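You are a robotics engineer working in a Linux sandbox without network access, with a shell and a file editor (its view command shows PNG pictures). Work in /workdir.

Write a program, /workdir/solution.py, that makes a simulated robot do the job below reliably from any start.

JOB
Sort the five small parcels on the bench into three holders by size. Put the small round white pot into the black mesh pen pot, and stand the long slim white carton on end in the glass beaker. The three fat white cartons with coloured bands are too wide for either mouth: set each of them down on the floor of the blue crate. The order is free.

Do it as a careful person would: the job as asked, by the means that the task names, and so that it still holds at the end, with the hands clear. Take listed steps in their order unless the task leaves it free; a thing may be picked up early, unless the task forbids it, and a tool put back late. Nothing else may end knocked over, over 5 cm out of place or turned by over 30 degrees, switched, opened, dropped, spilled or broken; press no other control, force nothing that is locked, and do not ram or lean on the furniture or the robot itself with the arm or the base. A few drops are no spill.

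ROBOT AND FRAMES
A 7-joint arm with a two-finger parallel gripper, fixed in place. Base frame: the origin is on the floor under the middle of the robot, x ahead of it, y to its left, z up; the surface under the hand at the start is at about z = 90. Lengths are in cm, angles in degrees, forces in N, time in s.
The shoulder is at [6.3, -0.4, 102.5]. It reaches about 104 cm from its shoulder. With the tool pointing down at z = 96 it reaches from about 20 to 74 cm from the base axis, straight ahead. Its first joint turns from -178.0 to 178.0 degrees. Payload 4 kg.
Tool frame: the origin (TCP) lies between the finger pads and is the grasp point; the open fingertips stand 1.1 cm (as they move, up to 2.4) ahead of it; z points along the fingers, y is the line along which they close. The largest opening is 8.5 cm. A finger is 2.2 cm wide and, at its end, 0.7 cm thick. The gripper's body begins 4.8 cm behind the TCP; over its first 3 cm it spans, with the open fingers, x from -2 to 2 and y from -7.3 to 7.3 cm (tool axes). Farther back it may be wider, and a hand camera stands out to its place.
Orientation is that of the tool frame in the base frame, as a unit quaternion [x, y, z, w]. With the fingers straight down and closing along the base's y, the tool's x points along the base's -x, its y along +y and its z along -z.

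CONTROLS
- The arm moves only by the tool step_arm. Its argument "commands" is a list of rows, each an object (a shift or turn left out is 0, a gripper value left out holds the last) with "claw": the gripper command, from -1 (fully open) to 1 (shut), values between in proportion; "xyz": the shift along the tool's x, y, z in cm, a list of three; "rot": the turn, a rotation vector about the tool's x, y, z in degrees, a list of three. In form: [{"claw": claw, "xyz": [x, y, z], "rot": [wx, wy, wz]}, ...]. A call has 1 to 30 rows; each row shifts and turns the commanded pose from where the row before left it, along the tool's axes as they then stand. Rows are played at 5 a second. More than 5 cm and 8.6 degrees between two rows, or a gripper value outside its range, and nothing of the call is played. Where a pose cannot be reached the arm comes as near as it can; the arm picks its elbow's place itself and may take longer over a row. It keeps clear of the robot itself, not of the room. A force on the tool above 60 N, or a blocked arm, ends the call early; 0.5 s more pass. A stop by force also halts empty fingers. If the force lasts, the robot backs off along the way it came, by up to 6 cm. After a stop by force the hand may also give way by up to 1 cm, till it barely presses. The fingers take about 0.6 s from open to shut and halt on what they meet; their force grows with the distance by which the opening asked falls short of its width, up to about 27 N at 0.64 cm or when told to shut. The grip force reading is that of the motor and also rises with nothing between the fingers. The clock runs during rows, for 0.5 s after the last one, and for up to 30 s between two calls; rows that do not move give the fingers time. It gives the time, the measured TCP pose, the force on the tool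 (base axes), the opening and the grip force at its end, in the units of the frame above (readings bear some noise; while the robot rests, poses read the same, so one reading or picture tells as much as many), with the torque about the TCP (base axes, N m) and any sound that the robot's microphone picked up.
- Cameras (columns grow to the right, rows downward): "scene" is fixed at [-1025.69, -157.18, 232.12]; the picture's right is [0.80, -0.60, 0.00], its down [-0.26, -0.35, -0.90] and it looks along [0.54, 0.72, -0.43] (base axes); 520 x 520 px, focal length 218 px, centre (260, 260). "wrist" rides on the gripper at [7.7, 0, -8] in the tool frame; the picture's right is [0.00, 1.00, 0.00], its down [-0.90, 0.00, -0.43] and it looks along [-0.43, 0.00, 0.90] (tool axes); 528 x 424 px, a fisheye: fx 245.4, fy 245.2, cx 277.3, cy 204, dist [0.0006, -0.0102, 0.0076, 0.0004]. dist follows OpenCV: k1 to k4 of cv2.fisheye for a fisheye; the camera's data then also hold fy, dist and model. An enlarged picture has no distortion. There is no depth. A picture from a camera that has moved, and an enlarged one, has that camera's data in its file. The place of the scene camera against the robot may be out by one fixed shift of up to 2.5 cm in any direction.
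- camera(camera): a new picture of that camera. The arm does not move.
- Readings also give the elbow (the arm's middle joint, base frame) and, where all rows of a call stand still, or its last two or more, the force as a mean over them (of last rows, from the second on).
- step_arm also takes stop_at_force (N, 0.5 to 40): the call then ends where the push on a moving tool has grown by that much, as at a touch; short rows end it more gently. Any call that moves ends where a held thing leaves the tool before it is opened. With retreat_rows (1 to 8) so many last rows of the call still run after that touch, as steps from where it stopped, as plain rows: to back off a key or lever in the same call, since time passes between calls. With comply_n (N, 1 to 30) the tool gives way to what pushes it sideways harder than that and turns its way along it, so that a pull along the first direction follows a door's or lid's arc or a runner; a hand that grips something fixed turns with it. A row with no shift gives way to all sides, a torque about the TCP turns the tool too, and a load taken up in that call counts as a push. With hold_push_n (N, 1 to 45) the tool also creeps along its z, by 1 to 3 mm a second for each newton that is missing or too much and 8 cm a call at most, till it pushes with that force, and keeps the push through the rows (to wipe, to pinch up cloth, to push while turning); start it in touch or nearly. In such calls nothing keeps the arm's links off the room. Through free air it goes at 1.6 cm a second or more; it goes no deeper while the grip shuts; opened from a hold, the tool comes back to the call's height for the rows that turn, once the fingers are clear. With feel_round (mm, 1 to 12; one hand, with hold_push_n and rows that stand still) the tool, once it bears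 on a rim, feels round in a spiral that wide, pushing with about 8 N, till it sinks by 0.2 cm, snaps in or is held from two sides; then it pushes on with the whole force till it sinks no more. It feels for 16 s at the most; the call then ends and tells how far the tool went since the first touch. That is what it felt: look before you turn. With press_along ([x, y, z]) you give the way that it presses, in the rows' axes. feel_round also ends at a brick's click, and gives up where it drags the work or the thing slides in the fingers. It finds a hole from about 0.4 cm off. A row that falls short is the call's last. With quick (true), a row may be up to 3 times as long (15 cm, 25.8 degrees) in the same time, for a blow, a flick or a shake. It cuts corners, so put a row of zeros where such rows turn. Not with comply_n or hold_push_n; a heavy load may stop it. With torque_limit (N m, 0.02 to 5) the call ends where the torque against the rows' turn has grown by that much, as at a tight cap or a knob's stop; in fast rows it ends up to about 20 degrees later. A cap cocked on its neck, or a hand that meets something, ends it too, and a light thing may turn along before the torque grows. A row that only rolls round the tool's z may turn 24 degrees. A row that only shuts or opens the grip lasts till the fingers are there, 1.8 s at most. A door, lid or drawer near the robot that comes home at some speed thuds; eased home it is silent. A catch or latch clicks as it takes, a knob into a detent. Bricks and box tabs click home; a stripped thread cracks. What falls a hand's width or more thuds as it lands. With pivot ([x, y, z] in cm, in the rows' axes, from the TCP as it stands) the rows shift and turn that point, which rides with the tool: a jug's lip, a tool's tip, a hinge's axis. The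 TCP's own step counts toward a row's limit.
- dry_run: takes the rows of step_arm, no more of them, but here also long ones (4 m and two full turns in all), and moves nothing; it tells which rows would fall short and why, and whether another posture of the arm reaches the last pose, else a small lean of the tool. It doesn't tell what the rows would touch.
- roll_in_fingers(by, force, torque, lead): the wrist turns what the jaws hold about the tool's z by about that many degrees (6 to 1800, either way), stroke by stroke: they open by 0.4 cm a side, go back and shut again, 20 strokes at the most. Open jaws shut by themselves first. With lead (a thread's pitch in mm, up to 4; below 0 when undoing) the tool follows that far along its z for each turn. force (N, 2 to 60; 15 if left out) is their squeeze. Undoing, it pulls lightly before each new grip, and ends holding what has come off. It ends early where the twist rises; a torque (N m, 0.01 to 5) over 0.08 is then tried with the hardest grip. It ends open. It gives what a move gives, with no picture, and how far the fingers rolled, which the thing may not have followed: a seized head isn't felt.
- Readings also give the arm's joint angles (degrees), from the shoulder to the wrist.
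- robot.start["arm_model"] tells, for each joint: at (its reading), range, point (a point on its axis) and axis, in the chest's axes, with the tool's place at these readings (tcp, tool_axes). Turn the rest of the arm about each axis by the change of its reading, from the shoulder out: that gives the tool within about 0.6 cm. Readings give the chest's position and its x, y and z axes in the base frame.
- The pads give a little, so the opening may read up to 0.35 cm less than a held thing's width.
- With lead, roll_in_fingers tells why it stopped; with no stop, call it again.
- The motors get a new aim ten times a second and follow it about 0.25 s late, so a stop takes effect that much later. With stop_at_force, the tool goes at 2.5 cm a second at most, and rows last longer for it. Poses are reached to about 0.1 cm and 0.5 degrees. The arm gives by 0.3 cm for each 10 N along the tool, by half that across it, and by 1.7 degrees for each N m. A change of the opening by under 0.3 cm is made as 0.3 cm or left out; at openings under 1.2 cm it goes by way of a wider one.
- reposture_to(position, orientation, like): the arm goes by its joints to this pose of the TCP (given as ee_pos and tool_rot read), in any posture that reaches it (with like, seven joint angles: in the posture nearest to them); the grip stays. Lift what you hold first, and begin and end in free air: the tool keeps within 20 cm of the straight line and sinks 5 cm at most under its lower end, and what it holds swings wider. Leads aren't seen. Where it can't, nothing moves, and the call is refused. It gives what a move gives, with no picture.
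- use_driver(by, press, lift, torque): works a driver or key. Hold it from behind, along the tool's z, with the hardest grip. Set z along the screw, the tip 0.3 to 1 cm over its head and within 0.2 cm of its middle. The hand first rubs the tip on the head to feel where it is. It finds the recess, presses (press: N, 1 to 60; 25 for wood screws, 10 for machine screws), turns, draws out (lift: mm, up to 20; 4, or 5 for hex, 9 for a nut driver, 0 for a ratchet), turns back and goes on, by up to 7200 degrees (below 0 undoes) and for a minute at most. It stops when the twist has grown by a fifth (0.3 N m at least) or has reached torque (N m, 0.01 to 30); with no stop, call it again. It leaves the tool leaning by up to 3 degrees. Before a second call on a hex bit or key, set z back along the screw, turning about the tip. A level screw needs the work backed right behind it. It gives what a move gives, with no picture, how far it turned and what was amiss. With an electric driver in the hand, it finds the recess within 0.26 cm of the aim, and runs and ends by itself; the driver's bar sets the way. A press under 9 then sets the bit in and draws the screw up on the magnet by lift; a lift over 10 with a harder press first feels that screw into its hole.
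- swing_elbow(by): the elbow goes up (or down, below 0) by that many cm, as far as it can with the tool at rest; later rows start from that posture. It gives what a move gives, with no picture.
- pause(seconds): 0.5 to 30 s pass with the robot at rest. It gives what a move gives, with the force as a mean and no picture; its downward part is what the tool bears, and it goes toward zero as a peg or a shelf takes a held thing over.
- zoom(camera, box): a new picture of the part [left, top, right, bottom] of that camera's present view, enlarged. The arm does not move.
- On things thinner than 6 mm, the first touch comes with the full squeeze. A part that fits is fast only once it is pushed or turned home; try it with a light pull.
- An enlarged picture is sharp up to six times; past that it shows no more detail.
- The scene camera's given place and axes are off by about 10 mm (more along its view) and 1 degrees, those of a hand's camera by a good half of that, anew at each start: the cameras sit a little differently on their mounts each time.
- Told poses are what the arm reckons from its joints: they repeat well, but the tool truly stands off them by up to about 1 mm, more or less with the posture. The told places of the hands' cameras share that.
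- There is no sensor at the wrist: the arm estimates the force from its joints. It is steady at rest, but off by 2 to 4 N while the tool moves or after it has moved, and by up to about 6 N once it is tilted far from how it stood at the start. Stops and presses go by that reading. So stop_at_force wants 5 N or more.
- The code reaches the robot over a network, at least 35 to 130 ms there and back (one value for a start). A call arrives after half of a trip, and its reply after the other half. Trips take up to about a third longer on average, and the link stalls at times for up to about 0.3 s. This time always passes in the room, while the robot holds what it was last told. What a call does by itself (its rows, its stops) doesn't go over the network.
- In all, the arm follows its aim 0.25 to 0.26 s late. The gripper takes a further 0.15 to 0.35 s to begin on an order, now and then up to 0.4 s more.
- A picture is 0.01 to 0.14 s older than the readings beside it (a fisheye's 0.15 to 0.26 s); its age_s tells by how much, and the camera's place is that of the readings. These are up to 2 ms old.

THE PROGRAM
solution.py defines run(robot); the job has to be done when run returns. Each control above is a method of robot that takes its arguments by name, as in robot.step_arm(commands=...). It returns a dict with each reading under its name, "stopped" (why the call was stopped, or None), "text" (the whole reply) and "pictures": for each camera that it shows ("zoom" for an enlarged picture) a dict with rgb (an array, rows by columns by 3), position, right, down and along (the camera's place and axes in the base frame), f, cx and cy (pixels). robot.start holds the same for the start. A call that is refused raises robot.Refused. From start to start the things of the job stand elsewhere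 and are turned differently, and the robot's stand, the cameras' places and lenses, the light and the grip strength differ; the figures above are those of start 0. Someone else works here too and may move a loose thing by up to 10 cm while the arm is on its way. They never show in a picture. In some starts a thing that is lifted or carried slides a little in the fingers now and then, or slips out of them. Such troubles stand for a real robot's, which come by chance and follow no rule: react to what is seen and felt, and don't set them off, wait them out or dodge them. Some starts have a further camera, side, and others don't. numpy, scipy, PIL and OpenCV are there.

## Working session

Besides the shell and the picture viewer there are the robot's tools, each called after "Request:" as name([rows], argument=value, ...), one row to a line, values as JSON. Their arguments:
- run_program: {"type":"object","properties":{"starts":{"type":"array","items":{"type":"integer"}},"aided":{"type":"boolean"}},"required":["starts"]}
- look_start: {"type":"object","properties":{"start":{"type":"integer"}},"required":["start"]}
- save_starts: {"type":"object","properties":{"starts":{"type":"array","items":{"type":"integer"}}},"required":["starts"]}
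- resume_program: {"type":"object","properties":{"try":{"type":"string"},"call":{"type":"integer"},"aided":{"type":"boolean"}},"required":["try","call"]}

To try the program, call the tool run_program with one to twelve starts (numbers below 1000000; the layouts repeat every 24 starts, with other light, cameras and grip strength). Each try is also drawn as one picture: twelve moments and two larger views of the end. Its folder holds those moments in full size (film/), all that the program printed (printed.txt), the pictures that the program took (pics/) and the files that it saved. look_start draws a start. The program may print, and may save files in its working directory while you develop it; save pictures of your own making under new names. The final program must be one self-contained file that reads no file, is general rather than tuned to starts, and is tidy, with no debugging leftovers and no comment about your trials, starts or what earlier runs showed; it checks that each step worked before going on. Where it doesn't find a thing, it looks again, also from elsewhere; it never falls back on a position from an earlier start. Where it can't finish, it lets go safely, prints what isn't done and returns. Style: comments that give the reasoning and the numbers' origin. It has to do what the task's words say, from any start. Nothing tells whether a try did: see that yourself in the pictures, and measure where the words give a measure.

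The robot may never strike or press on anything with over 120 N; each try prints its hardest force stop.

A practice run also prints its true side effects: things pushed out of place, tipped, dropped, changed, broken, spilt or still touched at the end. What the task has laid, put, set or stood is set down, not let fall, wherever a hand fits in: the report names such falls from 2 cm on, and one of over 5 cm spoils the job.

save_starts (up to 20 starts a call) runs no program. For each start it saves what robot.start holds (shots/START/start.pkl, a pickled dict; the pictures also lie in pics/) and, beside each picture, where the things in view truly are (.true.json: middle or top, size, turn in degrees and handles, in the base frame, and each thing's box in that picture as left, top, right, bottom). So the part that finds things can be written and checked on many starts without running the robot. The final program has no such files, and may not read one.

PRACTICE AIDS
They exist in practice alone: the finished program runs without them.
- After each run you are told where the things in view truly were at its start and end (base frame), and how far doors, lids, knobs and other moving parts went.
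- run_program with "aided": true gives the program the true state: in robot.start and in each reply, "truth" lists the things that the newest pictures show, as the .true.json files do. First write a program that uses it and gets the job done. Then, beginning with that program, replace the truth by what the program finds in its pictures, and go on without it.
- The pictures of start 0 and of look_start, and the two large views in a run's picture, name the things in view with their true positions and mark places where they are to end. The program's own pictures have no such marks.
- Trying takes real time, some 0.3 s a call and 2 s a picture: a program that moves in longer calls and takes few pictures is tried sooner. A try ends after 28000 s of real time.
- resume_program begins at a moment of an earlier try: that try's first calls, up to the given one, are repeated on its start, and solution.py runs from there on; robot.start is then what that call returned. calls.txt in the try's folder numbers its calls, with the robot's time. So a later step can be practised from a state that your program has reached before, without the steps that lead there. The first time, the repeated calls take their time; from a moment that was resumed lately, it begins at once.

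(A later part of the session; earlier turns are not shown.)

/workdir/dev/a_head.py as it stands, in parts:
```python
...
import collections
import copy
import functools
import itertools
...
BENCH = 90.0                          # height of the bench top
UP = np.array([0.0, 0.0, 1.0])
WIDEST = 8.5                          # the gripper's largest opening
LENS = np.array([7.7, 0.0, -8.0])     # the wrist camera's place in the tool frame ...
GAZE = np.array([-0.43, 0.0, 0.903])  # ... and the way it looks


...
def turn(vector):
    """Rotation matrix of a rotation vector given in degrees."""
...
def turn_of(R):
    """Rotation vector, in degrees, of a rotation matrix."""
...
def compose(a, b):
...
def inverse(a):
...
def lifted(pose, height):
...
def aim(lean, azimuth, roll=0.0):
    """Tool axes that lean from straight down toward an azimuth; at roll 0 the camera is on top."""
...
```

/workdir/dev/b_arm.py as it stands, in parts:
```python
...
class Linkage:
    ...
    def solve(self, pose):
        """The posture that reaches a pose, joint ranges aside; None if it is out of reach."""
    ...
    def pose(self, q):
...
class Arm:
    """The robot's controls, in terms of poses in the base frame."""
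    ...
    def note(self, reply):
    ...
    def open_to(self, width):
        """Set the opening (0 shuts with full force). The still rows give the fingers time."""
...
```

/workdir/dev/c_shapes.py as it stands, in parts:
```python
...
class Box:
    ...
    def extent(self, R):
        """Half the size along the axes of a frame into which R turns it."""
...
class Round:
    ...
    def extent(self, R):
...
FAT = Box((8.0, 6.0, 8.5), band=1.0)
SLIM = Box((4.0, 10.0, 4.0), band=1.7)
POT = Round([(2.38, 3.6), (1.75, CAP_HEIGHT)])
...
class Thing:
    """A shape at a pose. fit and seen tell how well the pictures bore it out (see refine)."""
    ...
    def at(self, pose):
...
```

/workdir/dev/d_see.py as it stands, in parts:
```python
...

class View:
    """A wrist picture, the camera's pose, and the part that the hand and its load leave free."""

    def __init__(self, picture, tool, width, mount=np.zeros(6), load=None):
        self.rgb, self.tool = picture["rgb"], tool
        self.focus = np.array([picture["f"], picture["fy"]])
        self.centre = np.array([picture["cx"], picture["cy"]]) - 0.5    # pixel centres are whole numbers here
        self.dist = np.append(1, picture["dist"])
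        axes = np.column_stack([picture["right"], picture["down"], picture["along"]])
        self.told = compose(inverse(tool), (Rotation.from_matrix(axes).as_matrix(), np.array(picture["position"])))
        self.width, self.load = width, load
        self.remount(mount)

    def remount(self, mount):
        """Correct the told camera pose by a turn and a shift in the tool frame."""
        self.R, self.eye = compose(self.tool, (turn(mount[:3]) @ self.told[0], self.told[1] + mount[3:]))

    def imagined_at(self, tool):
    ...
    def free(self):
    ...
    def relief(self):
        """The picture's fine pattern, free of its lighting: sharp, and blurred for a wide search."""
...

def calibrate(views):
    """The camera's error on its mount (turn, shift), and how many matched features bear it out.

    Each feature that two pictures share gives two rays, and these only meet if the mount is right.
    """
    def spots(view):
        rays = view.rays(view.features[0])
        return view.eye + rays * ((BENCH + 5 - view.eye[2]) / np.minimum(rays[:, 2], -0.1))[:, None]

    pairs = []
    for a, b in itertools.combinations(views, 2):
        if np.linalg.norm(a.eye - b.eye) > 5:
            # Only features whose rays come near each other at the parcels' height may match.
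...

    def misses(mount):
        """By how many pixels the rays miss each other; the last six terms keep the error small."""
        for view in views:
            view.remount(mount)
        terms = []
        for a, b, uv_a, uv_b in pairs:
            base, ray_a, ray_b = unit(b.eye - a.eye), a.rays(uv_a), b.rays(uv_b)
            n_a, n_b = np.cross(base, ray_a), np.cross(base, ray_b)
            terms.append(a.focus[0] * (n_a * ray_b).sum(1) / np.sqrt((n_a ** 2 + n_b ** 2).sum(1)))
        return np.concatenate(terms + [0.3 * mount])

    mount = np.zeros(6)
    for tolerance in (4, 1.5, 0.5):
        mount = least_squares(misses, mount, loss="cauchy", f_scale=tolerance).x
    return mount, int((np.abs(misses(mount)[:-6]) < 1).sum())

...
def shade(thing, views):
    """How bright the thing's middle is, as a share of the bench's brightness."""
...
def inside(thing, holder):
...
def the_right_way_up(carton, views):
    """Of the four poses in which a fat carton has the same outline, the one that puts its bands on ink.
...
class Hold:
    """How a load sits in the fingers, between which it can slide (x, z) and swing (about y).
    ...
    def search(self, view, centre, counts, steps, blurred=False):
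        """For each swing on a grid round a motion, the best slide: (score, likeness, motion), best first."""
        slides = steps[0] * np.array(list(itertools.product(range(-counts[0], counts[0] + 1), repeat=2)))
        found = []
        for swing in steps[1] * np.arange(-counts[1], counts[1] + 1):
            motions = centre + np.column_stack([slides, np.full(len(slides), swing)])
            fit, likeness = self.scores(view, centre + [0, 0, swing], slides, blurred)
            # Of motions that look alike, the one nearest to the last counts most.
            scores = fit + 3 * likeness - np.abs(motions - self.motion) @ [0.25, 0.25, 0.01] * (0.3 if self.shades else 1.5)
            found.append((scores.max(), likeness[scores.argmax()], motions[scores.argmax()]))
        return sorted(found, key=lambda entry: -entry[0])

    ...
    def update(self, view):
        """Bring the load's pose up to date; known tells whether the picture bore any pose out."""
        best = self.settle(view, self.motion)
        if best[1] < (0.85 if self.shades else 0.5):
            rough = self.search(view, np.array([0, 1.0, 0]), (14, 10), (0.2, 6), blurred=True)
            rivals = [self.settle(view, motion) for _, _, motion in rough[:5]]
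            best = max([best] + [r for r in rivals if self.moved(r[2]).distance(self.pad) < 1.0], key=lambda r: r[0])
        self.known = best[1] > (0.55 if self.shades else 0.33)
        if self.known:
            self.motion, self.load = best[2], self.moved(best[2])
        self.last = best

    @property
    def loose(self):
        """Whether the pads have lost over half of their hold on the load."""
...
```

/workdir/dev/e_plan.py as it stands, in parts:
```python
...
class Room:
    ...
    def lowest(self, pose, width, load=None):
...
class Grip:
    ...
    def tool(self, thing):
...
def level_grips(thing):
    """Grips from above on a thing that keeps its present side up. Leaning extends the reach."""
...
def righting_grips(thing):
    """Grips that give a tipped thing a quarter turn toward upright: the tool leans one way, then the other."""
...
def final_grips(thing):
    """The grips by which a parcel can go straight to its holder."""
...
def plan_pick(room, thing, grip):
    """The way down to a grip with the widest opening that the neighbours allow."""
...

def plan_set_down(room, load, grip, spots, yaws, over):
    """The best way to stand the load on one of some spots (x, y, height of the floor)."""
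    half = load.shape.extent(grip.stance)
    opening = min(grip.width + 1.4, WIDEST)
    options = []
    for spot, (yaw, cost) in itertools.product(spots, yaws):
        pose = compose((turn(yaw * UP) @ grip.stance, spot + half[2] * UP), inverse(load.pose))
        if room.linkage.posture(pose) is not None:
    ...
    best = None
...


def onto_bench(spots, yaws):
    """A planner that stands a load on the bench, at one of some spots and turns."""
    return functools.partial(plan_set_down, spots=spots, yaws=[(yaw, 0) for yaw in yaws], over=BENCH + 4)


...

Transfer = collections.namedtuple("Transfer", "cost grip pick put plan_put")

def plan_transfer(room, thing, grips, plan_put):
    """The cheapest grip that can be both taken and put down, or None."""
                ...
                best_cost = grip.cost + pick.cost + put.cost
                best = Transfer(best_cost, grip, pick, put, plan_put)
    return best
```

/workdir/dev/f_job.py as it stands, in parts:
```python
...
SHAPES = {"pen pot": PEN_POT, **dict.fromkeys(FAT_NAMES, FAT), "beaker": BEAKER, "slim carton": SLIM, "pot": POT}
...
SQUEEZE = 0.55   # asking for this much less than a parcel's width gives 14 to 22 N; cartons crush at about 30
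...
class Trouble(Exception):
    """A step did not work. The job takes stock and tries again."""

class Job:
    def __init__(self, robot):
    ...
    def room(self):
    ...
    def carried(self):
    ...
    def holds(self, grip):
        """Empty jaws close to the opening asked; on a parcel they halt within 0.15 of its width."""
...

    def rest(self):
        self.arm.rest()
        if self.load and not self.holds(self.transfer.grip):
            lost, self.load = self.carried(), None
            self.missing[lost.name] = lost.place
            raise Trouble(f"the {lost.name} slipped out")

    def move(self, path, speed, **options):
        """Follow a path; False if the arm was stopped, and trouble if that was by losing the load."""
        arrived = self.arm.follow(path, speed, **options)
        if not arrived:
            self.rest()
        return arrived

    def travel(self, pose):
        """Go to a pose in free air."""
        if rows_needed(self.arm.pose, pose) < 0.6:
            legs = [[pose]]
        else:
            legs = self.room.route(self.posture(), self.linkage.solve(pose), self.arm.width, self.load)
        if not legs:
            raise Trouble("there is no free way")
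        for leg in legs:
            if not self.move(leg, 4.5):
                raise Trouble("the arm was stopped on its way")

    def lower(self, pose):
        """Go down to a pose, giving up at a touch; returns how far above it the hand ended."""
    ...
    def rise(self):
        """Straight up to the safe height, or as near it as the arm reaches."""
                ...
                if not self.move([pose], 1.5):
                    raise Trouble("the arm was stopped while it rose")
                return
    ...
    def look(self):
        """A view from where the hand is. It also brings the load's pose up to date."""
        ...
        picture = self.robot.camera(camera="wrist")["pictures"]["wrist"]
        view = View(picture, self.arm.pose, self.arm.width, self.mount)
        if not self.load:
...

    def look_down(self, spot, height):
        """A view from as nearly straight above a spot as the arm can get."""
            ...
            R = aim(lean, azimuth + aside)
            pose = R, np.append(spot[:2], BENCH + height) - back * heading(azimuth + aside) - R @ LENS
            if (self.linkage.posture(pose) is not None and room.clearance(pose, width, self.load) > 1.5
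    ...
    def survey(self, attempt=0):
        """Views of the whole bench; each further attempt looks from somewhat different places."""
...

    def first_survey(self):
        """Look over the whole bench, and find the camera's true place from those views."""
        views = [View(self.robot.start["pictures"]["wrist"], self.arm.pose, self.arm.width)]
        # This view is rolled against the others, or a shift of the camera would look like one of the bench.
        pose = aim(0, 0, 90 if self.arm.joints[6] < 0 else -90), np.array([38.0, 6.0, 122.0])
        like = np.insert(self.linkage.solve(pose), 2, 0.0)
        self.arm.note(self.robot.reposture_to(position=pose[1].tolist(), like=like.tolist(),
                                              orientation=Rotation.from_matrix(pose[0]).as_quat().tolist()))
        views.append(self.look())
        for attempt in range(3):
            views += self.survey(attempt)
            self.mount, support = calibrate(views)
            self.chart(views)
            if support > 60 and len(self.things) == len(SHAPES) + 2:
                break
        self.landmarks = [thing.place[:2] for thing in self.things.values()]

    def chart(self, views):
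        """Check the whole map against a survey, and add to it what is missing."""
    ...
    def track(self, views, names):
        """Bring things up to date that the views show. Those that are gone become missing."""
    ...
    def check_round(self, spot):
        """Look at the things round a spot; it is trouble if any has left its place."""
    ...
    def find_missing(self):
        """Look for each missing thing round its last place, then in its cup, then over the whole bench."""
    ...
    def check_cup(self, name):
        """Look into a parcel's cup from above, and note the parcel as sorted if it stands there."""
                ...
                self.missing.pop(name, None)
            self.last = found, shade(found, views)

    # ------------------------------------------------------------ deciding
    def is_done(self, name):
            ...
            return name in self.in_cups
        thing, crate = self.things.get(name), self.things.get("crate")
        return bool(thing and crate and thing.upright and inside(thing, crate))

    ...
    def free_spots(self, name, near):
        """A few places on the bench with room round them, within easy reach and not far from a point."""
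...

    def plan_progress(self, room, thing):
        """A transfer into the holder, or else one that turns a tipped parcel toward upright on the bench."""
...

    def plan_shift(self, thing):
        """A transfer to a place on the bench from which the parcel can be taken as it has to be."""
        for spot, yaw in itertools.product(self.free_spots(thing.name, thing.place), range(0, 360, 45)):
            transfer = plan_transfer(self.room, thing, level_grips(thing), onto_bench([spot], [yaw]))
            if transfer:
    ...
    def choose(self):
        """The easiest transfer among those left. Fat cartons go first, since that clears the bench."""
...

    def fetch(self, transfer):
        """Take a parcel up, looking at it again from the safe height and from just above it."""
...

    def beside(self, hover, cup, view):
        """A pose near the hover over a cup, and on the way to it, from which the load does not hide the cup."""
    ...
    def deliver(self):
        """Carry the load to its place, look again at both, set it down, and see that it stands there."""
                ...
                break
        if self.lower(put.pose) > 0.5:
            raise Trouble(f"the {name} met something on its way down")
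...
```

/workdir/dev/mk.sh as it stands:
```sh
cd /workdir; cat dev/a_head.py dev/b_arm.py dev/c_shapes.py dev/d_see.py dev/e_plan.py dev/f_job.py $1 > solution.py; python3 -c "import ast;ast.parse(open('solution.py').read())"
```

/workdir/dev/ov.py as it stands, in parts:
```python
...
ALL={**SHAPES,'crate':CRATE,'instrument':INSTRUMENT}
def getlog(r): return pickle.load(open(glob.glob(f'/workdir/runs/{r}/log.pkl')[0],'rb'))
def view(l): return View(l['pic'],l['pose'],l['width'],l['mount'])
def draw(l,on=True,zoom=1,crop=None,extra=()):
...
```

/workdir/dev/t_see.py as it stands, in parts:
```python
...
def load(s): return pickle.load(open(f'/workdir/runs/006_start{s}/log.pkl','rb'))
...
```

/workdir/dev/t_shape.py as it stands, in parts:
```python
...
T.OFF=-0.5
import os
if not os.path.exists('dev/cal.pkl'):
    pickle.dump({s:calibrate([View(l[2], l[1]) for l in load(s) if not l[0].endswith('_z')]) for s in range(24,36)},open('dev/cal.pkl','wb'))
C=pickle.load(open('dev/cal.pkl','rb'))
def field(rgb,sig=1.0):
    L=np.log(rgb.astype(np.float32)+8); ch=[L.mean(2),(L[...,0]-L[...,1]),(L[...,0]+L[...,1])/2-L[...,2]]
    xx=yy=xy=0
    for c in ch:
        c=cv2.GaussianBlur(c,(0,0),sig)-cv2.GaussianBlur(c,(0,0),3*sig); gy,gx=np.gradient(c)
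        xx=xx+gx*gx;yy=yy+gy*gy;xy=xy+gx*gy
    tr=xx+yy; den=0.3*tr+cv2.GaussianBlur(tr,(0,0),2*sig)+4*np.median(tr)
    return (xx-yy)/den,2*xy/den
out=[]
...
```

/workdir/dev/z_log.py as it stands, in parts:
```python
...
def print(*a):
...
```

View /tmp/o.png

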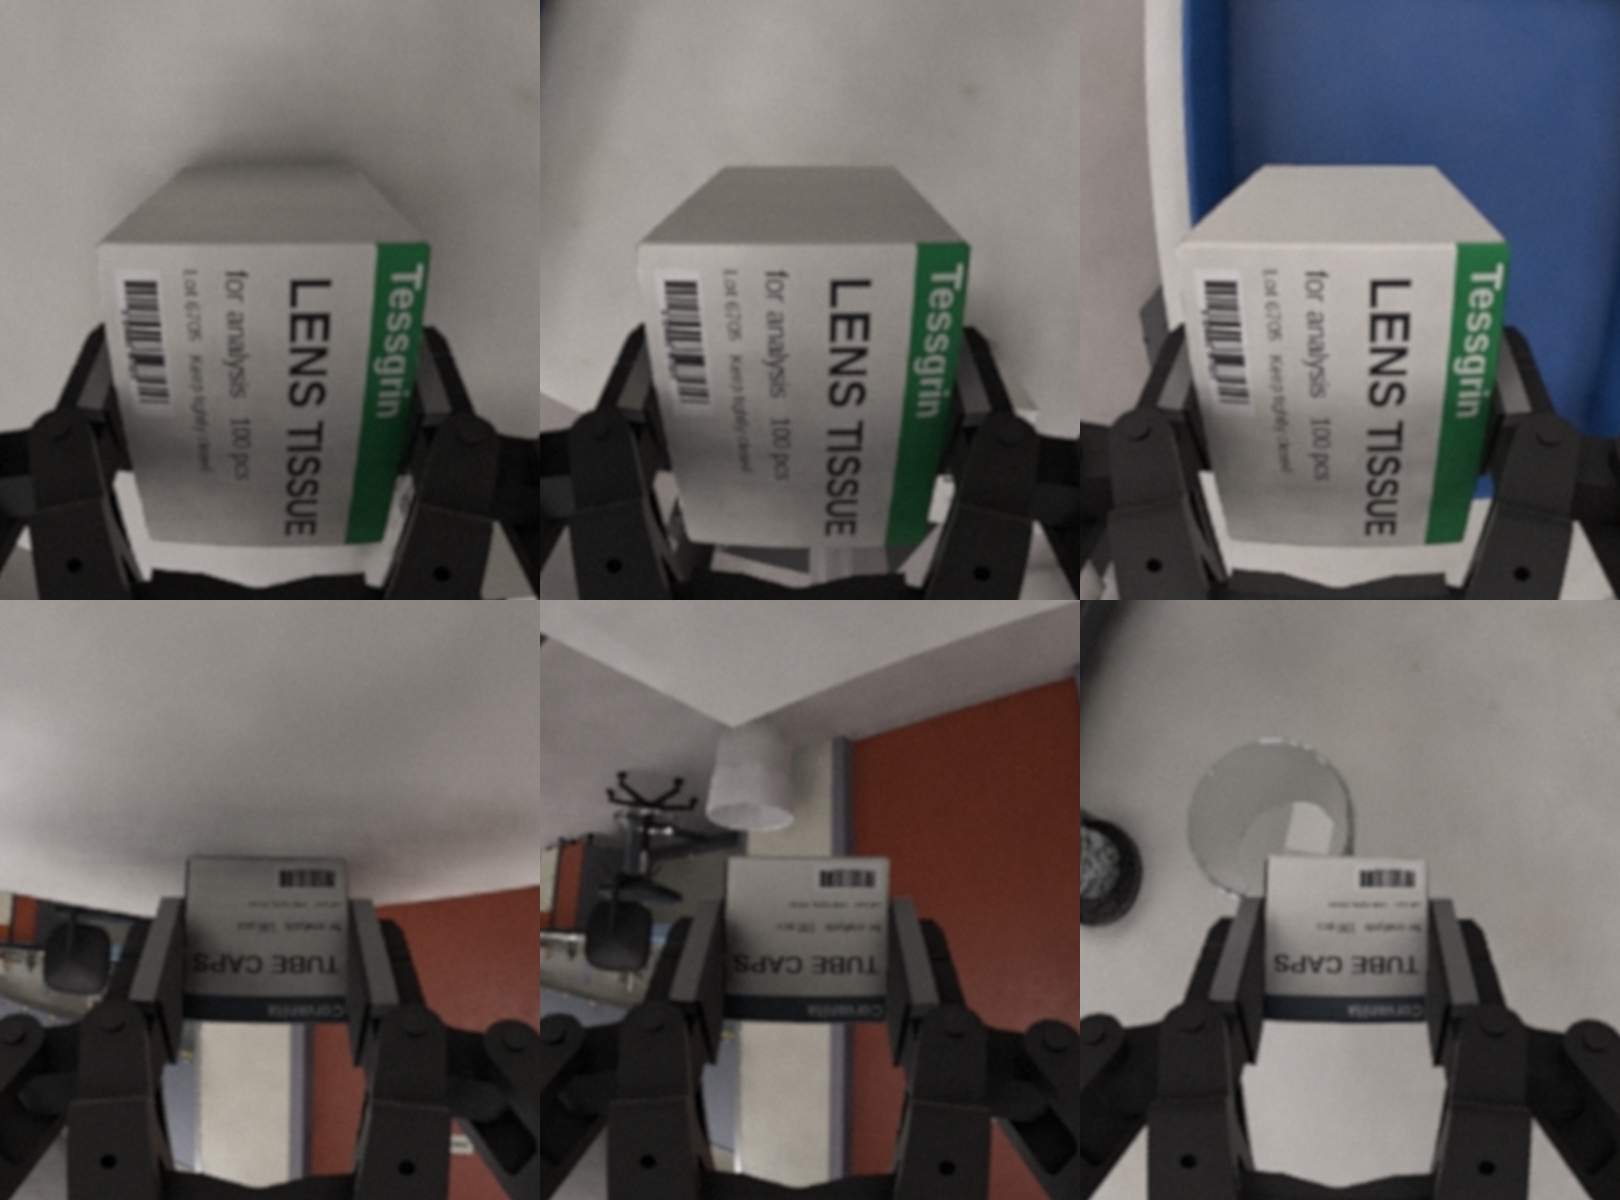

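```bash
cd /workdir && export OMP_NUM_THREADS=1 OPENBLAS_NUM_THREADS=1 && python3 - <<'E'
exec(open('/workdir/dev/ov.py').read().split("if __name__")[0])
np.set_printoptions(precision=3)
log=getlog('012_start2')
for i in (9,10,11,15,16,17,23,24,25,36,37,38,39):
    v=view(log[i]); print(i, v.told[1], turn_of(v.told[0]), v.focus, v.centre, log[i]['pic'].get('age_s'))
for a,b in ((9,11),(15,16),(15,17),(23,25),(36,37),(36,38)):
    A,B=[view(log[i]).relief[0] for i in (a,b)]
    for name,box in (('print',(210,230,330,290)),('finger',(150,300,200,390))):
        x0,y0,x1,y1=box
        if a==36 and name=='print': x0,y0,x1,y1=240,232,310,305
        r=cv2.matchTemplate(B[y0-6:y1+6,x0-6:x1+6],A[y0:y1,x0:x1],cv2.TM_CCOEFF_NORMED)
        print(a,b,name,np.array(np.unravel_index(r.argmax(),r.shape))[::-1]-6,r.max())
E
```

```text
9 [ 7.856 -0.115 -8.   ] [-19.968 -20.027  88.286] [245.4 245.2] [276.8 203.5] 0.194
10 [ 7.869 -0.107 -8.044] [-19.977 -19.988  88.294] [245.4 245.2] [276.8 203.5] 0.192
11 [ 7.874  0.026 -7.987] [-20.06  -20.023  88.326] [245.4 245.2] [276.8 203.5] 0.197
15 [ 7.819 -0.168 -7.987] [-20.063 -20.036  88.257] [245.4 245.2] [276.8 203.5] 0.195
16 [ 7.826 -0.164 -7.975] [-19.992 -20.053  88.246] [245.4 245.2] [276.8 203.5] 0.183
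17 [ 7.872  0.025 -7.976] [-19.928 -20.066  88.253] [245.4 245.2] [276.8 203.5] 0.172
23 [ 7.755 -0.149 -8.01 ] [-19.946 -20.134  88.245] [245.4 245.2] [276.8 203.5] 0.17
24 [ 7.771 -0.181 -8.016] [-20.049 -20.063  88.335] [245.4 245.2] [276.8 203.5] 0.192
25 [ 7.883  0.05  -7.979] [-19.939 -19.954  88.287] [245.4 245.2] [276.8 203.5] 0.181
36 [ 7.769 -0.051 -8.148] [-20.015 -20.051  88.339] [245.4 245.2] [276.8 203.5] 0.17
37 [ 7.796 -0.067 -8.104] [-20.021 -20.001  88.305] [245.4 245.2] [276.8 203.5] 0.169
38 [ 7.742 -0.158 -7.94 ] [-19.951 -20.068  88.233] [245.4 245.2] [276.8 203.5] 0.18
39 [ 7.766 -0.184 -7.946] [-20.007 -19.974  88.377] [245.4 245.2] [276.8 203.5] 0.17
9 11 print [0 0] 0.99593914
9 11 finger [0 0] 0.8234493
15 16 print [0 0] 0.99860907
15 16 finger [0 0] 0.9695258
15 17 print [0 0] 0.9984051
15 17 finger [0 0] 0.6573368
23 25 print [0 0] 0.99540716
23 25 finger [0 0] 0.87388265
36 37 print [0 0] 0.97094935
36 37 finger [0 0] 0.92305446
36 38 print [0 0] 0.97188324
36 38 finger [0 0] 0.82579726
```

```bash
cd /workdir && export OMP_NUM_THREADS=1 OPENBLAS_NUM_THREADS=1 && python3 - <<'E'
exec(open('/workdir/dev/ov.py').read().split("if __name__")[0])
np.set_printoptions(precision=3)
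for r in ('012_start0','012_start1','012_start2','012_start3'):
    log=getlog(r)
    V=[view(l) for l in log]
    T=np.array([v.told[1] for v in V])
    A=np.vstack([np.hstack([np.eye(3),v.tool[0].T]) for v in V])
    x=np.linalg.lstsq(A,T.ravel(),rcond=None)[0]
    print(r,'std',T.std(0),'fit',x,'res',(T.ravel()-A@x).reshape(-1,3).std(0), 'mount',log[-1]['mount'])
print(log[5]['pic']['position'],log[5]['pic']['right'],log[5]['pose'][1])
E
```

```text
012_start0 std [0.106 0.066 0.044] fit [ 7.693  0.006 -8.     0.16  -0.089  0.004] res [0.016 0.015 0.018] mount [-0.175  0.374  0.249  0.113 -0.07   0.35 ]
012_start1 std [0.059 0.052 0.027] fit [ 7.692 -0.001 -7.977 -0.012 -0.129  0.027] res [0.015 0.016 0.016] mount [ 0.677  0.267 -0.388  0.338 -0.428 -0.539]
012_start2 std [0.061 0.077 0.053] fit [ 7.692  0.004 -7.987  0.044  0.186  0.021] res [0.016 0.018 0.019] mount [ 0.291 -0.195 -0.027  0.455  0.273  0.425]
012_start3 std [0.088 0.053 0.041] fit [ 7.697  0.002 -7.991  0.127 -0.079  0.014] res [0.015 0.016 0.016] mount [-0.019 -0.587  0.224  0.579  0.149 -0.618]
[ 57.54 -15.09 131.46] [-0.259 -0.966  0.001] [ 53.98 -14.1  120.94]
```

```bash
cd /workdir && cp -r dev /tmp/dev_bak2 && python3 - <<'E'
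import re
def sub(f,a,b,n=1):
    s=open(f).read(); assert s.count(a)>=1,(f,a); open(f,'w').write(s.replace(a,b) if n==0 else s.replace(a,b,n))
sub('dev/a_head.py','''LENS = np.array([7.7, 0.0, -8.0])     # the wrist camera's place in the tool frame ...
GAZE = np.array([-0.43, 0.0, 0.903])  # ... and the way it looks
''','')
sub('dev/d_see.py','''class View:
    """A wrist picture, the camera's pose, and the part that the hand and its load leave free."""

    def __init__(self, picture, tool, width, mount=np.zeros(6), load=None):''','''def told_lens(picture, tool):
    """The wrist camera's pose in the tool frame, as the robot tells it."""
    axes = np.column_stack([picture["right"], picture["down"], picture["along"]])
    return compose(inverse(tool), (Rotation.from_matrix(axes).as_matrix(), np.array(picture["position"])))


class View:
    """A wrist picture, the camera's pose, and the part that the hand and its load leave free.

    The camera's pose is reckoned from the tool's, so that sight and hand share every error of the arm.
    """

    def __init__(self, picture, tool, width, lens, load=None):''')
sub('dev/d_see.py','''        axes = np.column_stack([picture["right"], picture["down"], picture["along"]])
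        self.told = compose(inverse(tool), (Rotation.from_matrix(axes).as_matrix(), np.array(picture["position"])))
        self.width, self.load = width, load
        self.remount(mount)

    def remount(self, mount):
        """Correct the told camera pose by a turn and a shift in the tool frame."""
        self.R, self.eye = compose(self.tool, (turn(mount[:3]) @ self.told[0], self.told[1] + mount[3:]))
''','''        self.width, self.load = width, load
        self.remount(lens)

    def remount(self, lens):
        self.R, self.eye = compose(self.tool, lens)
''')
sub('dev/d_see.py','''def calibrate(views):
    """The camera's error on its mount (turn, shift), and how many matched features bear it out.

    Each feature that two pictures share gives two rays, and these only meet if the mount is right.
    """''','''def calibrate(views, told):
    """The camera's true pose in the tool frame, and how many matched features bear it out.

    Each feature that two pictures share gives two rays, and these only meet if that pose is right.
    """
    def lens(error):
        return turn(error[:3]) @ told[0], told[1] + error[3:]
''')
sub('dev/d_see.py','''    def misses(mount):
        """By how many pixels the rays miss each other; the last six terms keep the error small."""
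        for view in views:
            view.remount(mount)''','''    def misses(error):
        """By how many pixels the rays miss each other; the last six terms keep the error small."""
        for view in views:
            view.remount(lens(error))''')
sub('dev/d_see.py','''        return np.concatenate(terms + [0.3 * mount])

    mount = np.zeros(6)
    for tolerance in (4, 1.5, 0.5):
        mount = least_squares(misses, mount, loss="cauchy", f_scale=tolerance).x
    return mount, int((np.abs(misses(mount)[:-6]) < 1).sum())''','''        return np.concatenate(terms + [0.3 * error])

    error = np.zeros(6)
    for tolerance in (4, 1.5, 0.5):
        error = least_squares(misses, error, loss="cauchy", f_scale=tolerance).x
    return lens(error), int((np.abs(misses(error)[:-6]) < 1).sum())''')
s=open('dev/ov.py').read()
s=s.replace('''def getlog(r): return pickle.load(open(glob.glob(f'/workdir/runs/{r}/log.pkl')[0],'rb'))
def view(l): return View(l['pic'],l['pose'],l['width'],l['mount'])''','''import os
def getlog(r):
    p=glob.glob(f'/workdir/runs/{r}/log.pkl')[0]; log=pickle.load(open(p,'rb'))
    if 'lens' not in log[0]:
        c='/tmp/lens_'+p.split('/')[-2]
        if not os.path.exists(c):
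            told=told_lens(log[0]['pic'],log[0]['pose'])
            pickle.dump(calibrate([View(l['pic'],l['pose'],l['width'],told) for l in log[:7]],told)[0],open(c,'wb'))
        lens=pickle.load(open(c,'rb'))
        for l in log: l['lens']=lens
    return log
def view(l): return View(l['pic'],l['pose'],l['width'],l['lens'])''')
open('dev/ov.py','w').write(s)
E
export OMP_NUM_THREADS=1 OPENBLAS_NUM_THREADS=1; python3 dev/t_hold.py 012_start0 012_start1 012_start2 012_start3
```

```text
012_start0
  third fat carton 700 True
     11 like 0.99 [-0.03  0.03  0.  ] err [ 0.09 -0.   -0.09] tilt 0 0   0.0s
     12 like 0.98 [-0.03  0.03  0.  ] err [ 0.04  0.1  -0.08] tilt 0 0   0.0s
  second fat carton 700 True
     17 like 0.97 [-0.06  0.   -0.75] err [-0.04 -0.06  0.03] tilt 1 0   0.0s
     18 like 0.91 [-0.06  0.42 -0.75] err [ 0.01 -0.07  0.04] tilt 1 0   0.0s
  first fat carton 700 True
     23 like 0.96 [-0.06  0.   -0.75] err [-0.01 -0.01  0.05] tilt 1 0   0.0s
     24 like 0.98 [-0.09  0.03 -0.75] err [ 0.05 -0.03 -0.02] tilt 1 1   0.0s
  pot 0 False
     29 like 0.82 [-0.06 -0.36 -3.  ] err [-0.27  0.01  0.2 ] tilt 3 0   0.0s
     30 like 0.65 [-0.06 -0.39 -2.25] err [-0.29 -0.01  0.19] tilt 2 0   0.0s
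     31 like 0.86 [ 0.21 -0.78 -2.25] err [-0.22 -0.08  0.67] tilt 1 2   0.0s
  slim carton 700 True
     36 like 0.87 [ 0.21  0.42 39.75] err [ 0.03 -0.24  0.02] tilt 40 40   0.5s
     37 like 0.85 [ 0.21  0.45 42.  ] err [-0.05 -0.04 -0.32] tilt 135 135   0.0s
     38 like 0.86 [ 0.24  0.42 42.  ] err [-0.08 -0.05 -0.33] tilt 138 138   0.0s
  slim carton 700 True
     46 like 0.87 [0. 0. 0.] err [ 0.21 -0.27 -0.14] tilt 90 90   0.0s
     47 like 0.93 [-0.27  0.18 -2.25] err [-0.24  0.05 -0.31] tilt 90 90   0.0s
     48 like 0.92 [-0.27  0.21 -0.75] err [-0.16  0.06 -0.32] tilt 90 90   0.0s
012_start1
  third fat carton 700 True
     10 like 1.00 [0. 0. 0.] err [-0.02 -0.15  0.02] tilt 0 0   0.0s
  first fat carton 700 True
     17 like 0.91 [-0.04  2.42  0.  ] err [-0.01 -0.1   0.14] tilt 0 0  LOOSE 0.5s
     18 like 0.88 [0.08 2.6  0.75] err [0.08 0.   0.24] tilt 1 0  LOOSE 0.0s
  second fat carton 700 True
     25 like 0.97 [0.06 0.   0.75] err [ 0.02  0.02 -0.02] tilt 1 0   0.0s
     26 like 0.99 [-0.03  0.03  0.  ] err [ 0.02 -0.1   0.04] tilt 1 1   0.0s
     27 like 0.99 [-0.03  0.03  0.  ] err [-0.1   0.02 -0.  ] tilt 1 1   0.0s
     28 like 0.98 [-0.03  0.03  0.  ] err [-0.08 -0.   -0.07] tilt 3 3   0.0s
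     29 like 0.91 [0.12 0.45 4.5 ] err [ 0.02  0.06 -0.03] tilt 1 0   0.0s
     30 like 0.91 [0.12 0.45 4.5 ] err [ 0.07 -0.   -0.  ] tilt 2 4   0.0s
  pot 0 False
     35 like 0.91 [ 0.33 -0.06 -7.5 ] err [ 0.05 -0.02  0.21] tilt 8 0   0.0s
     36 like 0.74 [ 0.45 -0.18 -7.5 ] err [0.07 0.05 0.39] tilt 4 4   0.0s
     37 like 0.81 [ 0.45 -0.18 -7.5 ] err [0.08 0.04 0.3 ] tilt 2 5   0.0s
  slim carton 700 True
     42 like 0.98 [ 0.12 -0.09  1.5 ] err [ 0.15 -0.02 -0.08] tilt 2 0   0.0s
     43 like 0.79 [ 0.17 -0.18  1.5 ] err [ 0.09 -0.02  0.19] tilt 91 90   0.5s
     44 like 0.79 [ 0.19 -0.24  0.  ] err [-0.02 -0.2   0.21] tilt 92 92   0.5s
012_start2
  second fat carton 700 True
     10 like 1.00 [0. 0. 0.] err [0.14 0.15 0.07] tilt 0 0   0.0s
     11 like 0.98 [0. 0. 0.] err [0.03 0.24 0.11] tilt 0 0   0.0s
  first fat carton 700 True
     16 like 0.98 [-0.06  0.   -0.75] err [0.03 0.06 0.08] tilt 1 0   0.0s
     17 like 0.95 [-0.09  0.06 -0.75] err [-0.01  0.08  0.08] tilt 1 0   0.0s
  third fat carton 700 True
     24 like 0.96 [-0.06  0.06  0.  ] err [ 0.03 -0.05  0.02] tilt 0 0   0.0s
     25 like 0.97 [-0.03  0.03  0.  ] err [-0.04 -0.01  0.06] tilt 1 1   0.0s
  pot 0 False
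     30 like 0.85 [ 0.27 -0.21 -6.  ] err [-0.06 -0.01  0.36] tilt 6 0   0.0s
     31 like 0.78 [ 0.3  -0.18 -8.25] err [-0.11  0.02  0.38] tilt 8 1   0.0s
     32 like 0.72 [ 0.3  -0.24 -6.  ] err [-0.04 -0.02  0.37] tilt 5 1   0.0s
  slim carton 700 True
     37 like 0.94 [-0.06  0.18  4.5 ] err [0.11 0.1  0.  ] tilt 4 3   0.0s
     38 like 0.90 [-0.18  0.27  4.5 ] err [ 0.07  0.01 -0.01] tilt 90 90   0.0s
     39 like 0.89 [-0.24  0.27  1.5 ] err [-0.21 -0.07 -0.06] tilt 84 86   0.0s
012_start3
  third fat carton 700 True
     11 like 0.97 [-0.09  0.03 -0.75] err [ 0.   -0.05  0.04] tilt 1 0   0.0s
     12 like 0.96 [-0.06  0.   -0.75] err [0.02 0.05 0.09] tilt 1 0   0.0s
  first fat carton 700 True
     17 like 1.00 [0. 0. 0.] err [-0.08 -0.17 -0.01] tilt 0 0   0.0s
     18 like 0.99 [ 0.03 -0.03  0.  ] err [-0.01 -0.09  0.04] tilt 1 1   0.0s
  second fat carton 700 True
     23 like 0.99 [-0.03  0.03  0.  ] err [ 0.13 -0.12 -0.04] tilt 0 0   0.0s
     24 like 0.98 [ 0.03 -0.03  0.  ] err [-0.06 -0.05  0.09] tilt 1 1   0.0s
     25 like 0.95 [0.03 0.03 0.75] err [ 0.04 -0.12 -0.05] tilt 2 1   0.0s
     26 like 0.98 [-0.03  0.03  0.  ] err [-0.11 -0.03 -0.04] tilt 0 0   0.0s
  pot 0 False
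     31 like 0.76 [ 0.12 -0.24 -1.5 ] err [0.11 0.03 0.22] tilt 2 0   0.0s
     32 like 0.99 [ 0.12 -0.21 -1.5 ] err [0.01 0.02 0.16] tilt 1 3   0.0s
     33 like 0.88 [ 0.12 -0.21 -1.5 ] err [0.07 0.07 0.17] tilt 0 2   0.0s
  slim carton 700 True
     38 like 0.89 [ 0.   -0.06 -2.25] err [ 0.19 -0.04  0.13] tilt 2 0   0.0s
     39 like 0.97 [ 0.03 -0.15 -3.75] err [-0.11  0.3   0.19] tilt 88 91   0.0s
     40 like 0.97 [ 0.03 -0.15 -3.75] err [-0.14  0.24  0.18] tilt 89 93   0.0s
```

```bash
cd /workdir && cat > dev/t_hold2.py <<'E'
exec(open('/workdir/dev/ov.py').read().split("if __name__")[0])
import time
TN = {'lens tissue box': FAT, 'sealing ring box': FAT, 'syringe filter box': FAT, 'tube cap box': SLIM, 'weighing pot': POT}
logs=[getlog(r) for r in sys.argv[1:]]
def search(self, view, centre, counts, steps, blurred=False):
    slides = steps[0] * np.array(list(itertools.product(range(-counts[0], counts[0] + 1), repeat=2)))
    found = []
    for swing in steps[1] * np.arange(-counts[1], counts[1] + 1):
        motions = centre + np.column_stack([slides, np.full(len(slides), swing)])
        fit, likeness = self.scores(view, centre + [0, 0, swing], slides, blurred)
        scores = WF*fit + likeness - np.abs(motions - self.motion) @ (PP if self.shades else PO)
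        found.append((scores.max(), likeness[scores.argmax()], motions[scores.argmax()]))
    return sorted(found, key=lambda entry: -entry[0])
Hold.search=search
for WF,PP,PO in [(.33,[.025,.025,.001],[.125,.125,.005]),(.1,[.025,.025,.001],[.3,.3,.015]),(0.0,[.025,.025,.001],[.2,.4,.03]),(.1,[.08,.08,.001],[.3,.6,.02]),(.05,[.05,.05,.002],[.15,.15,.02])]:
    E={FAT:[],SLIM:[],POT:[]}
    for log in logs:
        h=None
        for i,l in enumerate(log):
            if not l['load']: h=None; continue
            sh=ALL[l['load'][0]]
            if h is None or h.first.name!=l['load'][0]: h=Hold(Thing(l['load'][0],sh,l['load'][2]),view(log[i-1]))
            h.update(view(l)); c=h.load.at(compose(l['pose'],h.load.pose))
            tr=min((v for k,v in l['truth'].items() if TN.get(k) is sh),key=lambda v:np.linalg.norm(c.place-v['centre']))
            e=c.place-tr['centre']
            E[sh].append([np.hypot(*e[:2]),abs(e[2]),abs(np.degrees(np.arccos(c.pose[0][2,2].clip(-1,1)))-tr['tilt']),h.last[1]])
    print(WF,PP,PO)
    for n,sh in (('fat',FAT),('slim',SLIM),('pot',POT)):
        a=np.array(E[sh]); print('   ',n,'mean',a.mean(0),'max',a.max(0)[:3],'minlike',a[:,3].min().round(2))
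E
export OMP_NUM_THREADS=1 OPENBLAS_NUM_THREADS=1; python3 dev/t_hold2.py 012_start0 012_start1 012_start2 012_start3
```

```text
0.33 [0.025, 0.025, 0.001] [0.125, 0.125, 0.005]
    fat mean [0.1  0.06 0.52 0.97] max [0.24 0.24 1.85] minlike 0.88
    slim mean [0.19 0.17 1.1  0.89] max [0.34 0.33 3.55] minlike 0.79
    pot mean [0.13 0.3  3.25 0.81] max [0.29 0.67 7.54] minlike 0.65
0.1 [0.025, 0.025, 0.001] [0.3, 0.3, 0.015]
    fat mean [0.11 0.06 0.27 0.98] max [0.24 0.23 0.76] minlike 0.88
    slim mean [0.17 0.18 1.07 0.91] max [0.3  0.33 3.55] minlike 0.8
    pot mean [0.13 0.12 1.39 0.76] max [0.31 0.2  2.99] minlike 0.65
0.0 [0.025, 0.025, 0.001] [0.2, 0.4, 0.03]
    fat mean [0.11 0.06 0.25 0.98] max [0.24 0.2  0.74] minlike 0.89
    slim mean [0.18 0.19 1.31 0.91] max [0.39 0.33 2.64] minlike 0.8
    pot mean [0.12 0.11 0.74 0.72] max [0.26 0.31 2.21] minlike 0.53
0.1 [0.08, 0.08, 0.001] [0.3, 0.6, 0.02]
    fat mean [0.11 0.06 0.27 0.98] max [0.24 0.23 0.76] minlike 0.88
    slim mean [0.21 0.19 1.51 0.91] max [0.49 0.46 6.36] minlike 0.8
    pot mean [0.14 0.08 1.15 0.75] max [0.32 0.16 2.99] minlike 0.64
0.05 [0.05, 0.05, 0.002] [0.15, 0.15, 0.02]
    fat mean [0.11 0.06 0.25 0.98] max [0.24 0.2  0.74] minlike 0.89
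    slim mean [0.16 0.19 1.3  0.91] max [0.3  0.39 4.11] minlike 0.79
    pot mean [0.14 0.18 1.27 0.78] max [0.31 0.65 2.99] minlike 0.65
```

```bash
cd /workdir && cat > /tmp/sub.py <<'E'
def sub(f,a,b):
    f='/workdir/dev/'+f; s=open(f).read(); assert s.count(a)==1,(f,s.count(a),a); open(f,'w').write(s.replace(a,b))
def between(f,a,b,new):
    f='/workdir/dev/'+f; s=open(f).read(); i=s.index(a); j=s.index(b,i) if b else len(s); open(f,'w').write(s[:i]+new+s[j:])
E
python3 - <<'E'
exec(open('/tmp/sub.py').read())
sub('d_see.py','''            # Of motions that look alike, the one nearest to the last counts most.
            scores = fit + 3 * likeness - np.abs(motions - self.motion) @ [0.25, 0.25, 0.01] * (0.3 if self.shades else 1.5)
''','''            # Of motions that look alike, the one nearest to the last counts most; an outline tells less than print.
            doubt = np.abs(motions - self.motion) @ [0.025, 0.025, 0.001] * (1 if self.shades else 13)
            scores = likeness + 0.1 * fit - np.minimum(doubt, 0.2)
''')
between('d_see.py','        self.last = best\n',None,'')
sub('e_plan.py','''def plan_set_down(room, load, grip, spots, yaws, over):
    """The best way to stand the load on one of some spots (x, y, height of the floor)."""
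    half = load.shape.extent(grip.stance)''','''def plan_set_down(room, load, grip, spots, yaws, over, stance=None):
    """The best way to stand the load on one of some spots (x, y, height of the floor)."""
    stance = grip.stance if stance is None else stance
    half = load.shape.extent(stance)''')
sub('e_plan.py','turn(yaw * UP) @ grip.stance, spot','turn(yaw * UP) @ stance, spot')
sub('e_plan.py','''def onto_bench(spots, yaws):
    """A planner that stands a load on the bench, at one of some spots and turns."""
    return functools.partial(plan_set_down, spots=spots, yaws=[(yaw, 0) for yaw in yaws], over=BENCH + 4)''','''def onto_bench(spots, yaws=range(0, 360, 30), stance=None):
    """A planner that stands a load on the bench, at one of some spots and turns."""
    return functools.partial(plan_set_down, spots=spots, yaws=[(yaw, 0) for yaw in yaws], over=BENCH + 4, stance=stance)''')
sub('e_plan.py','"cost grip pick put plan_put")','"cost thing grip pick put plan_put")')
sub('e_plan.py','Transfer(best_cost, grip,','Transfer(best_cost, thing, grip,')
sub('b_arm.py','''    def rest(self):
        self.note(self.robot.pause(seconds=0.5))
''','''    def rest(self):
        self.note(self.robot.pause(seconds=0.5))

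    def reposture(self, pose):
        """Go to a pose by the joints, into the posture that the linkage stands for; False if refused."""
        like = np.insert(self.linkage.solve(pose), 2, 0.0)
        try:
            self.note(self.robot.reposture_to(position=pose[1].tolist(), like=like.tolist(),
                                              orientation=Rotation.from_matrix(pose[0]).as_quat().tolist()))
        except self.robot.Refused:
            return False
        return True

    def raise_elbow(self):
        """The arm lets its elbow drift aside as it moves; this brings it back to where the linkage has it."""
        if abs(self.joints[2]) > 15:
            with contextlib.suppress(self.robot.Refused):
                self.note(self.robot.swing_elbow(by=15))
''')
sub('a_head.py','import copy\n','import contextlib\nimport copy\n')

f='f_job.py'
between(f,'class Job:','    @property\n    def room','''class Blocked(Trouble):
    """The hand could not go where it was meant to, so the same way should not be tried for ever."""


class Job:
    def __init__(self, robot):
        self.robot, self.arm = robot, Arm(robot)
        self.linkage = self.arm.linkage
        self.lens = told_lens(robot.start["pictures"]["wrist"], self.arm.pose)
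        self.things = {}          # the map: all that stands on the bench or in the crate
        self.missing = {}         # things to be looked for, and where each was last
        self.landmarks = []       # where things stood at first; all between them is bench
        self.set_down = set()     # parcels that the hand last let go of on purpose
        self.in_cups = set()      # parcels seen standing in their cups
        self.transfer = None      # the plan in hand
        self.hold = None          # how its parcel sits in the fingers, while they hold it
        self.setbacks = collections.Counter()      # how often each kind of grip on each parcel was blocked

    @property
    def load(self):
        """What the fingers hold, in the tool frame."""
        return self.hold and self.hold.load

''')
sub(f,'''            lost, self.load = self.carried(), None
''','''            lost, self.hold = self.carried(), None
''')
sub(f,'raise Trouble("there is no free way")','raise Blocked("there is no free way")')
sub(f,'raise Trouble("the arm was stopped on its way")','raise Blocked("the arm was stopped on its way")')
sub(f,'raise Trouble("the arm was stopped while it rose")','raise Blocked("the arm was stopped while it rose")')
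between(f,'        view = View(picture, self.arm.pose, self.arm.width, self.mount)','    def look_down','''        view = View(picture, self.arm.pose, self.arm.width, self.lens)
        if not self.hold:
            return view
        self.hold.update(view)
        return View(picture, self.arm.pose, self.arm.width, self.lens, self.carried())

''')
sub(f,'R @ LENS','R @ self.lens[1]')
between(f,'    def first_survey','    def chart','''    def first_survey(self):
        """Look over the whole bench, and find the camera's true place from those views."""
        told, views = self.lens, [self.look()]
        # This view is rolled against the others, or a shift of the camera would look like one of the bench.
        pose = aim(0, 0, 90 if self.arm.joints[6] < 0 else -90), np.array([38.0, 6.0, 122.0])
        if not self.arm.reposture(pose):
            self.travel(pose)
        views.append(self.look())
        for attempt in range(3):
            views += self.survey(attempt)
            self.lens, support = calibrate(views, told)
            self.chart(views)
            if support > 60 and len(self.things) == len(SHAPES) + 2:
                break
        self.landmarks = [thing.place[:2] for thing in self.things.values()]

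''')
sub(f,'''            self.last = found, shade(found, views)
''','')
sub(f,'''        thing, crate = self.things.get(name), self.things.get("crate")
        return bool(thing and crate and thing.upright and inside(thing, crate))''','''        # A carton that slipped and fell into the crate has not been set down there, and is taken again.
        thing, crate = self.things.get(name), self.things.get("crate")
        return bool(name in self.set_down and thing and crate and thing.upright and inside(thing, crate))''')
between(f,'    def plan_progress','    def plan_shift','''    def plan(self, room, thing, grips, plan_put):
        """As plan_transfer, but grips that were blocked before count as dearer."""
        grips = list(grips)
        for grip in grips:
            grip.cost += 3 * self.setbacks[thing.name, grip.form]
        return plan_transfer(room, thing, grips, plan_put)

    def plan_progress(self, room, thing):
        """A transfer into the holder, or else one that turns a tipped parcel toward upright on the bench."""
        transfer = self.plan(room, thing, final_grips(thing), self.into_holder)
        if transfer or thing.upright or thing.shape is SLIM:
            return transfer
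        return self.plan(room, thing, righting_grips(thing), onto_bench(self.free_spots(thing.name, thing.place)))

''')
sub(f,'transfer = plan_transfer(self.room, thing, level_grips(thing)','transfer = self.plan(self.room, thing, level_grips(thing)')
between(f,'    def fetch','    def beside','''    def fetch(self):
        """Take a parcel up, looking at it again from the safe height and from just above it."""
        name, grip, pick = self.transfer.thing.name, self.transfer.grip, self.transfer.pick
        self.arm.open_to(pick.opening)
        self.travel(pick.hover)
        self.arm.raise_elbow()
        for last in (False, True):
            self.check_round(self.things[name].place)
            pick = plan_pick(self.room, self.things[name], grip)
            if not pick:
                raise Blocked(f"there is no room for the fingers at the {name}")
            if abs(pick.opening - self.arm.width) > 0.3:
                self.arm.open_to(pick.opening)
            above = lifted(pick.pose, self.things[name].top + 1.5 - self.room.lowest(pick.pose, pick.opening))
            if self.lower(above) > 0.5 or last and self.lower(pick.pose) > 0.4:
                self.missing[name] = self.things.pop(name).place
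                raise Blocked(f"the fingers met something at the {name}")
        self.arm.open_to(grip.width - SQUEEZE)
        view, taken = self.look(), self.things.pop(name)
        self.set_down.discard(name)
        if not self.holds(grip):
            self.arm.open_to(pick.opening)
            self.missing[name] = taken.place
            raise Trouble(f"the fingers missed the {name}")
        self.hold = Hold(grip.load, view)

    def put_aside(self):
        """Give up the plan for the load and choose a free spot on the bench for it instead.

        A load whose seat in the fingers is not known is set down the way up that it was taken.
        """
        spots, grip = self.free_spots(self.load.name, self.arm.pose[1]), self.transfer.grip
        for stance in [grip.stance] * self.hold.known + [self.transfer.thing.pose[0]]:
            onto = onto_bench(spots, stance=stance)
            if put := onto(self.room, self.load, grip):
                self.transfer = self.transfer._replace(plan_put=onto)
                return put
        raise Blocked(f"there is no way to put the {self.load.name} down")

    def plan_put(self):
        """How to put the load down as it now sits in the fingers."""
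        return self.hold.known and self.transfer.plan_put(self.room, self.load, self.transfer.grip) or self.put_aside()

''')
between(f,'        if self.lower(put.pose) > 0.5:',None,'''        # A load that slides on the way down meets its floor early, which is as good.
        if self.lower(put.pose) > (0.5 if put.fall else 1.5 if self.hold.known else np.inf):
            raise Blocked(f"the {name} met something on its way down")
        placed, known = Thing(name, self.load.shape, compose(put.pose, self.load.pose), fit=0.8), self.hold.known
        self.hold = None
        self.missing[name] = placed.place      # until it is seen in its place
        self.arm.open_to(put.opening)
        self.set_down.add(name)
        self.rise()
        if put.fall:
            self.check_cup(name)
        elif known:
            views = [self.look()]
            self.things[name] = placed
            del self.missing[name]
            self.track(views, [name])
            if name in self.things and placed.shape is FAT:
                self.things[name] = the_right_way_up(self.things[name], views)

    def step(self):
        """Do the next thing that there is to do; False if nothing is left."""
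        self.rise()
        if not self.landmarks:
            self.first_survey()
        elif self.missing:
            self.find_missing()
        elif self.hold:
            self.deliver()
        else:
            self.transfer = self.choose()
            if not self.transfer:
                # A last look over everything also leaves the hand high and clear.
                self.arm.open_to(WIDEST)
                self.chart(self.survey())
                self.transfer = None if self.missing else self.choose()
            if self.transfer:
                self.fetch()
        return bool(self.missing or self.hold or self.transfer or not self.setbacks)

    def work(self):
        pass
''')
E
sed -n '/def step/,$p' dev/f_job.py | head -5
```

```text
    def step(self):
        """Do the next thing that there is to do; False if nothing is left."""
        self.rise()
        if not self.landmarks:
            self.first_survey()
```

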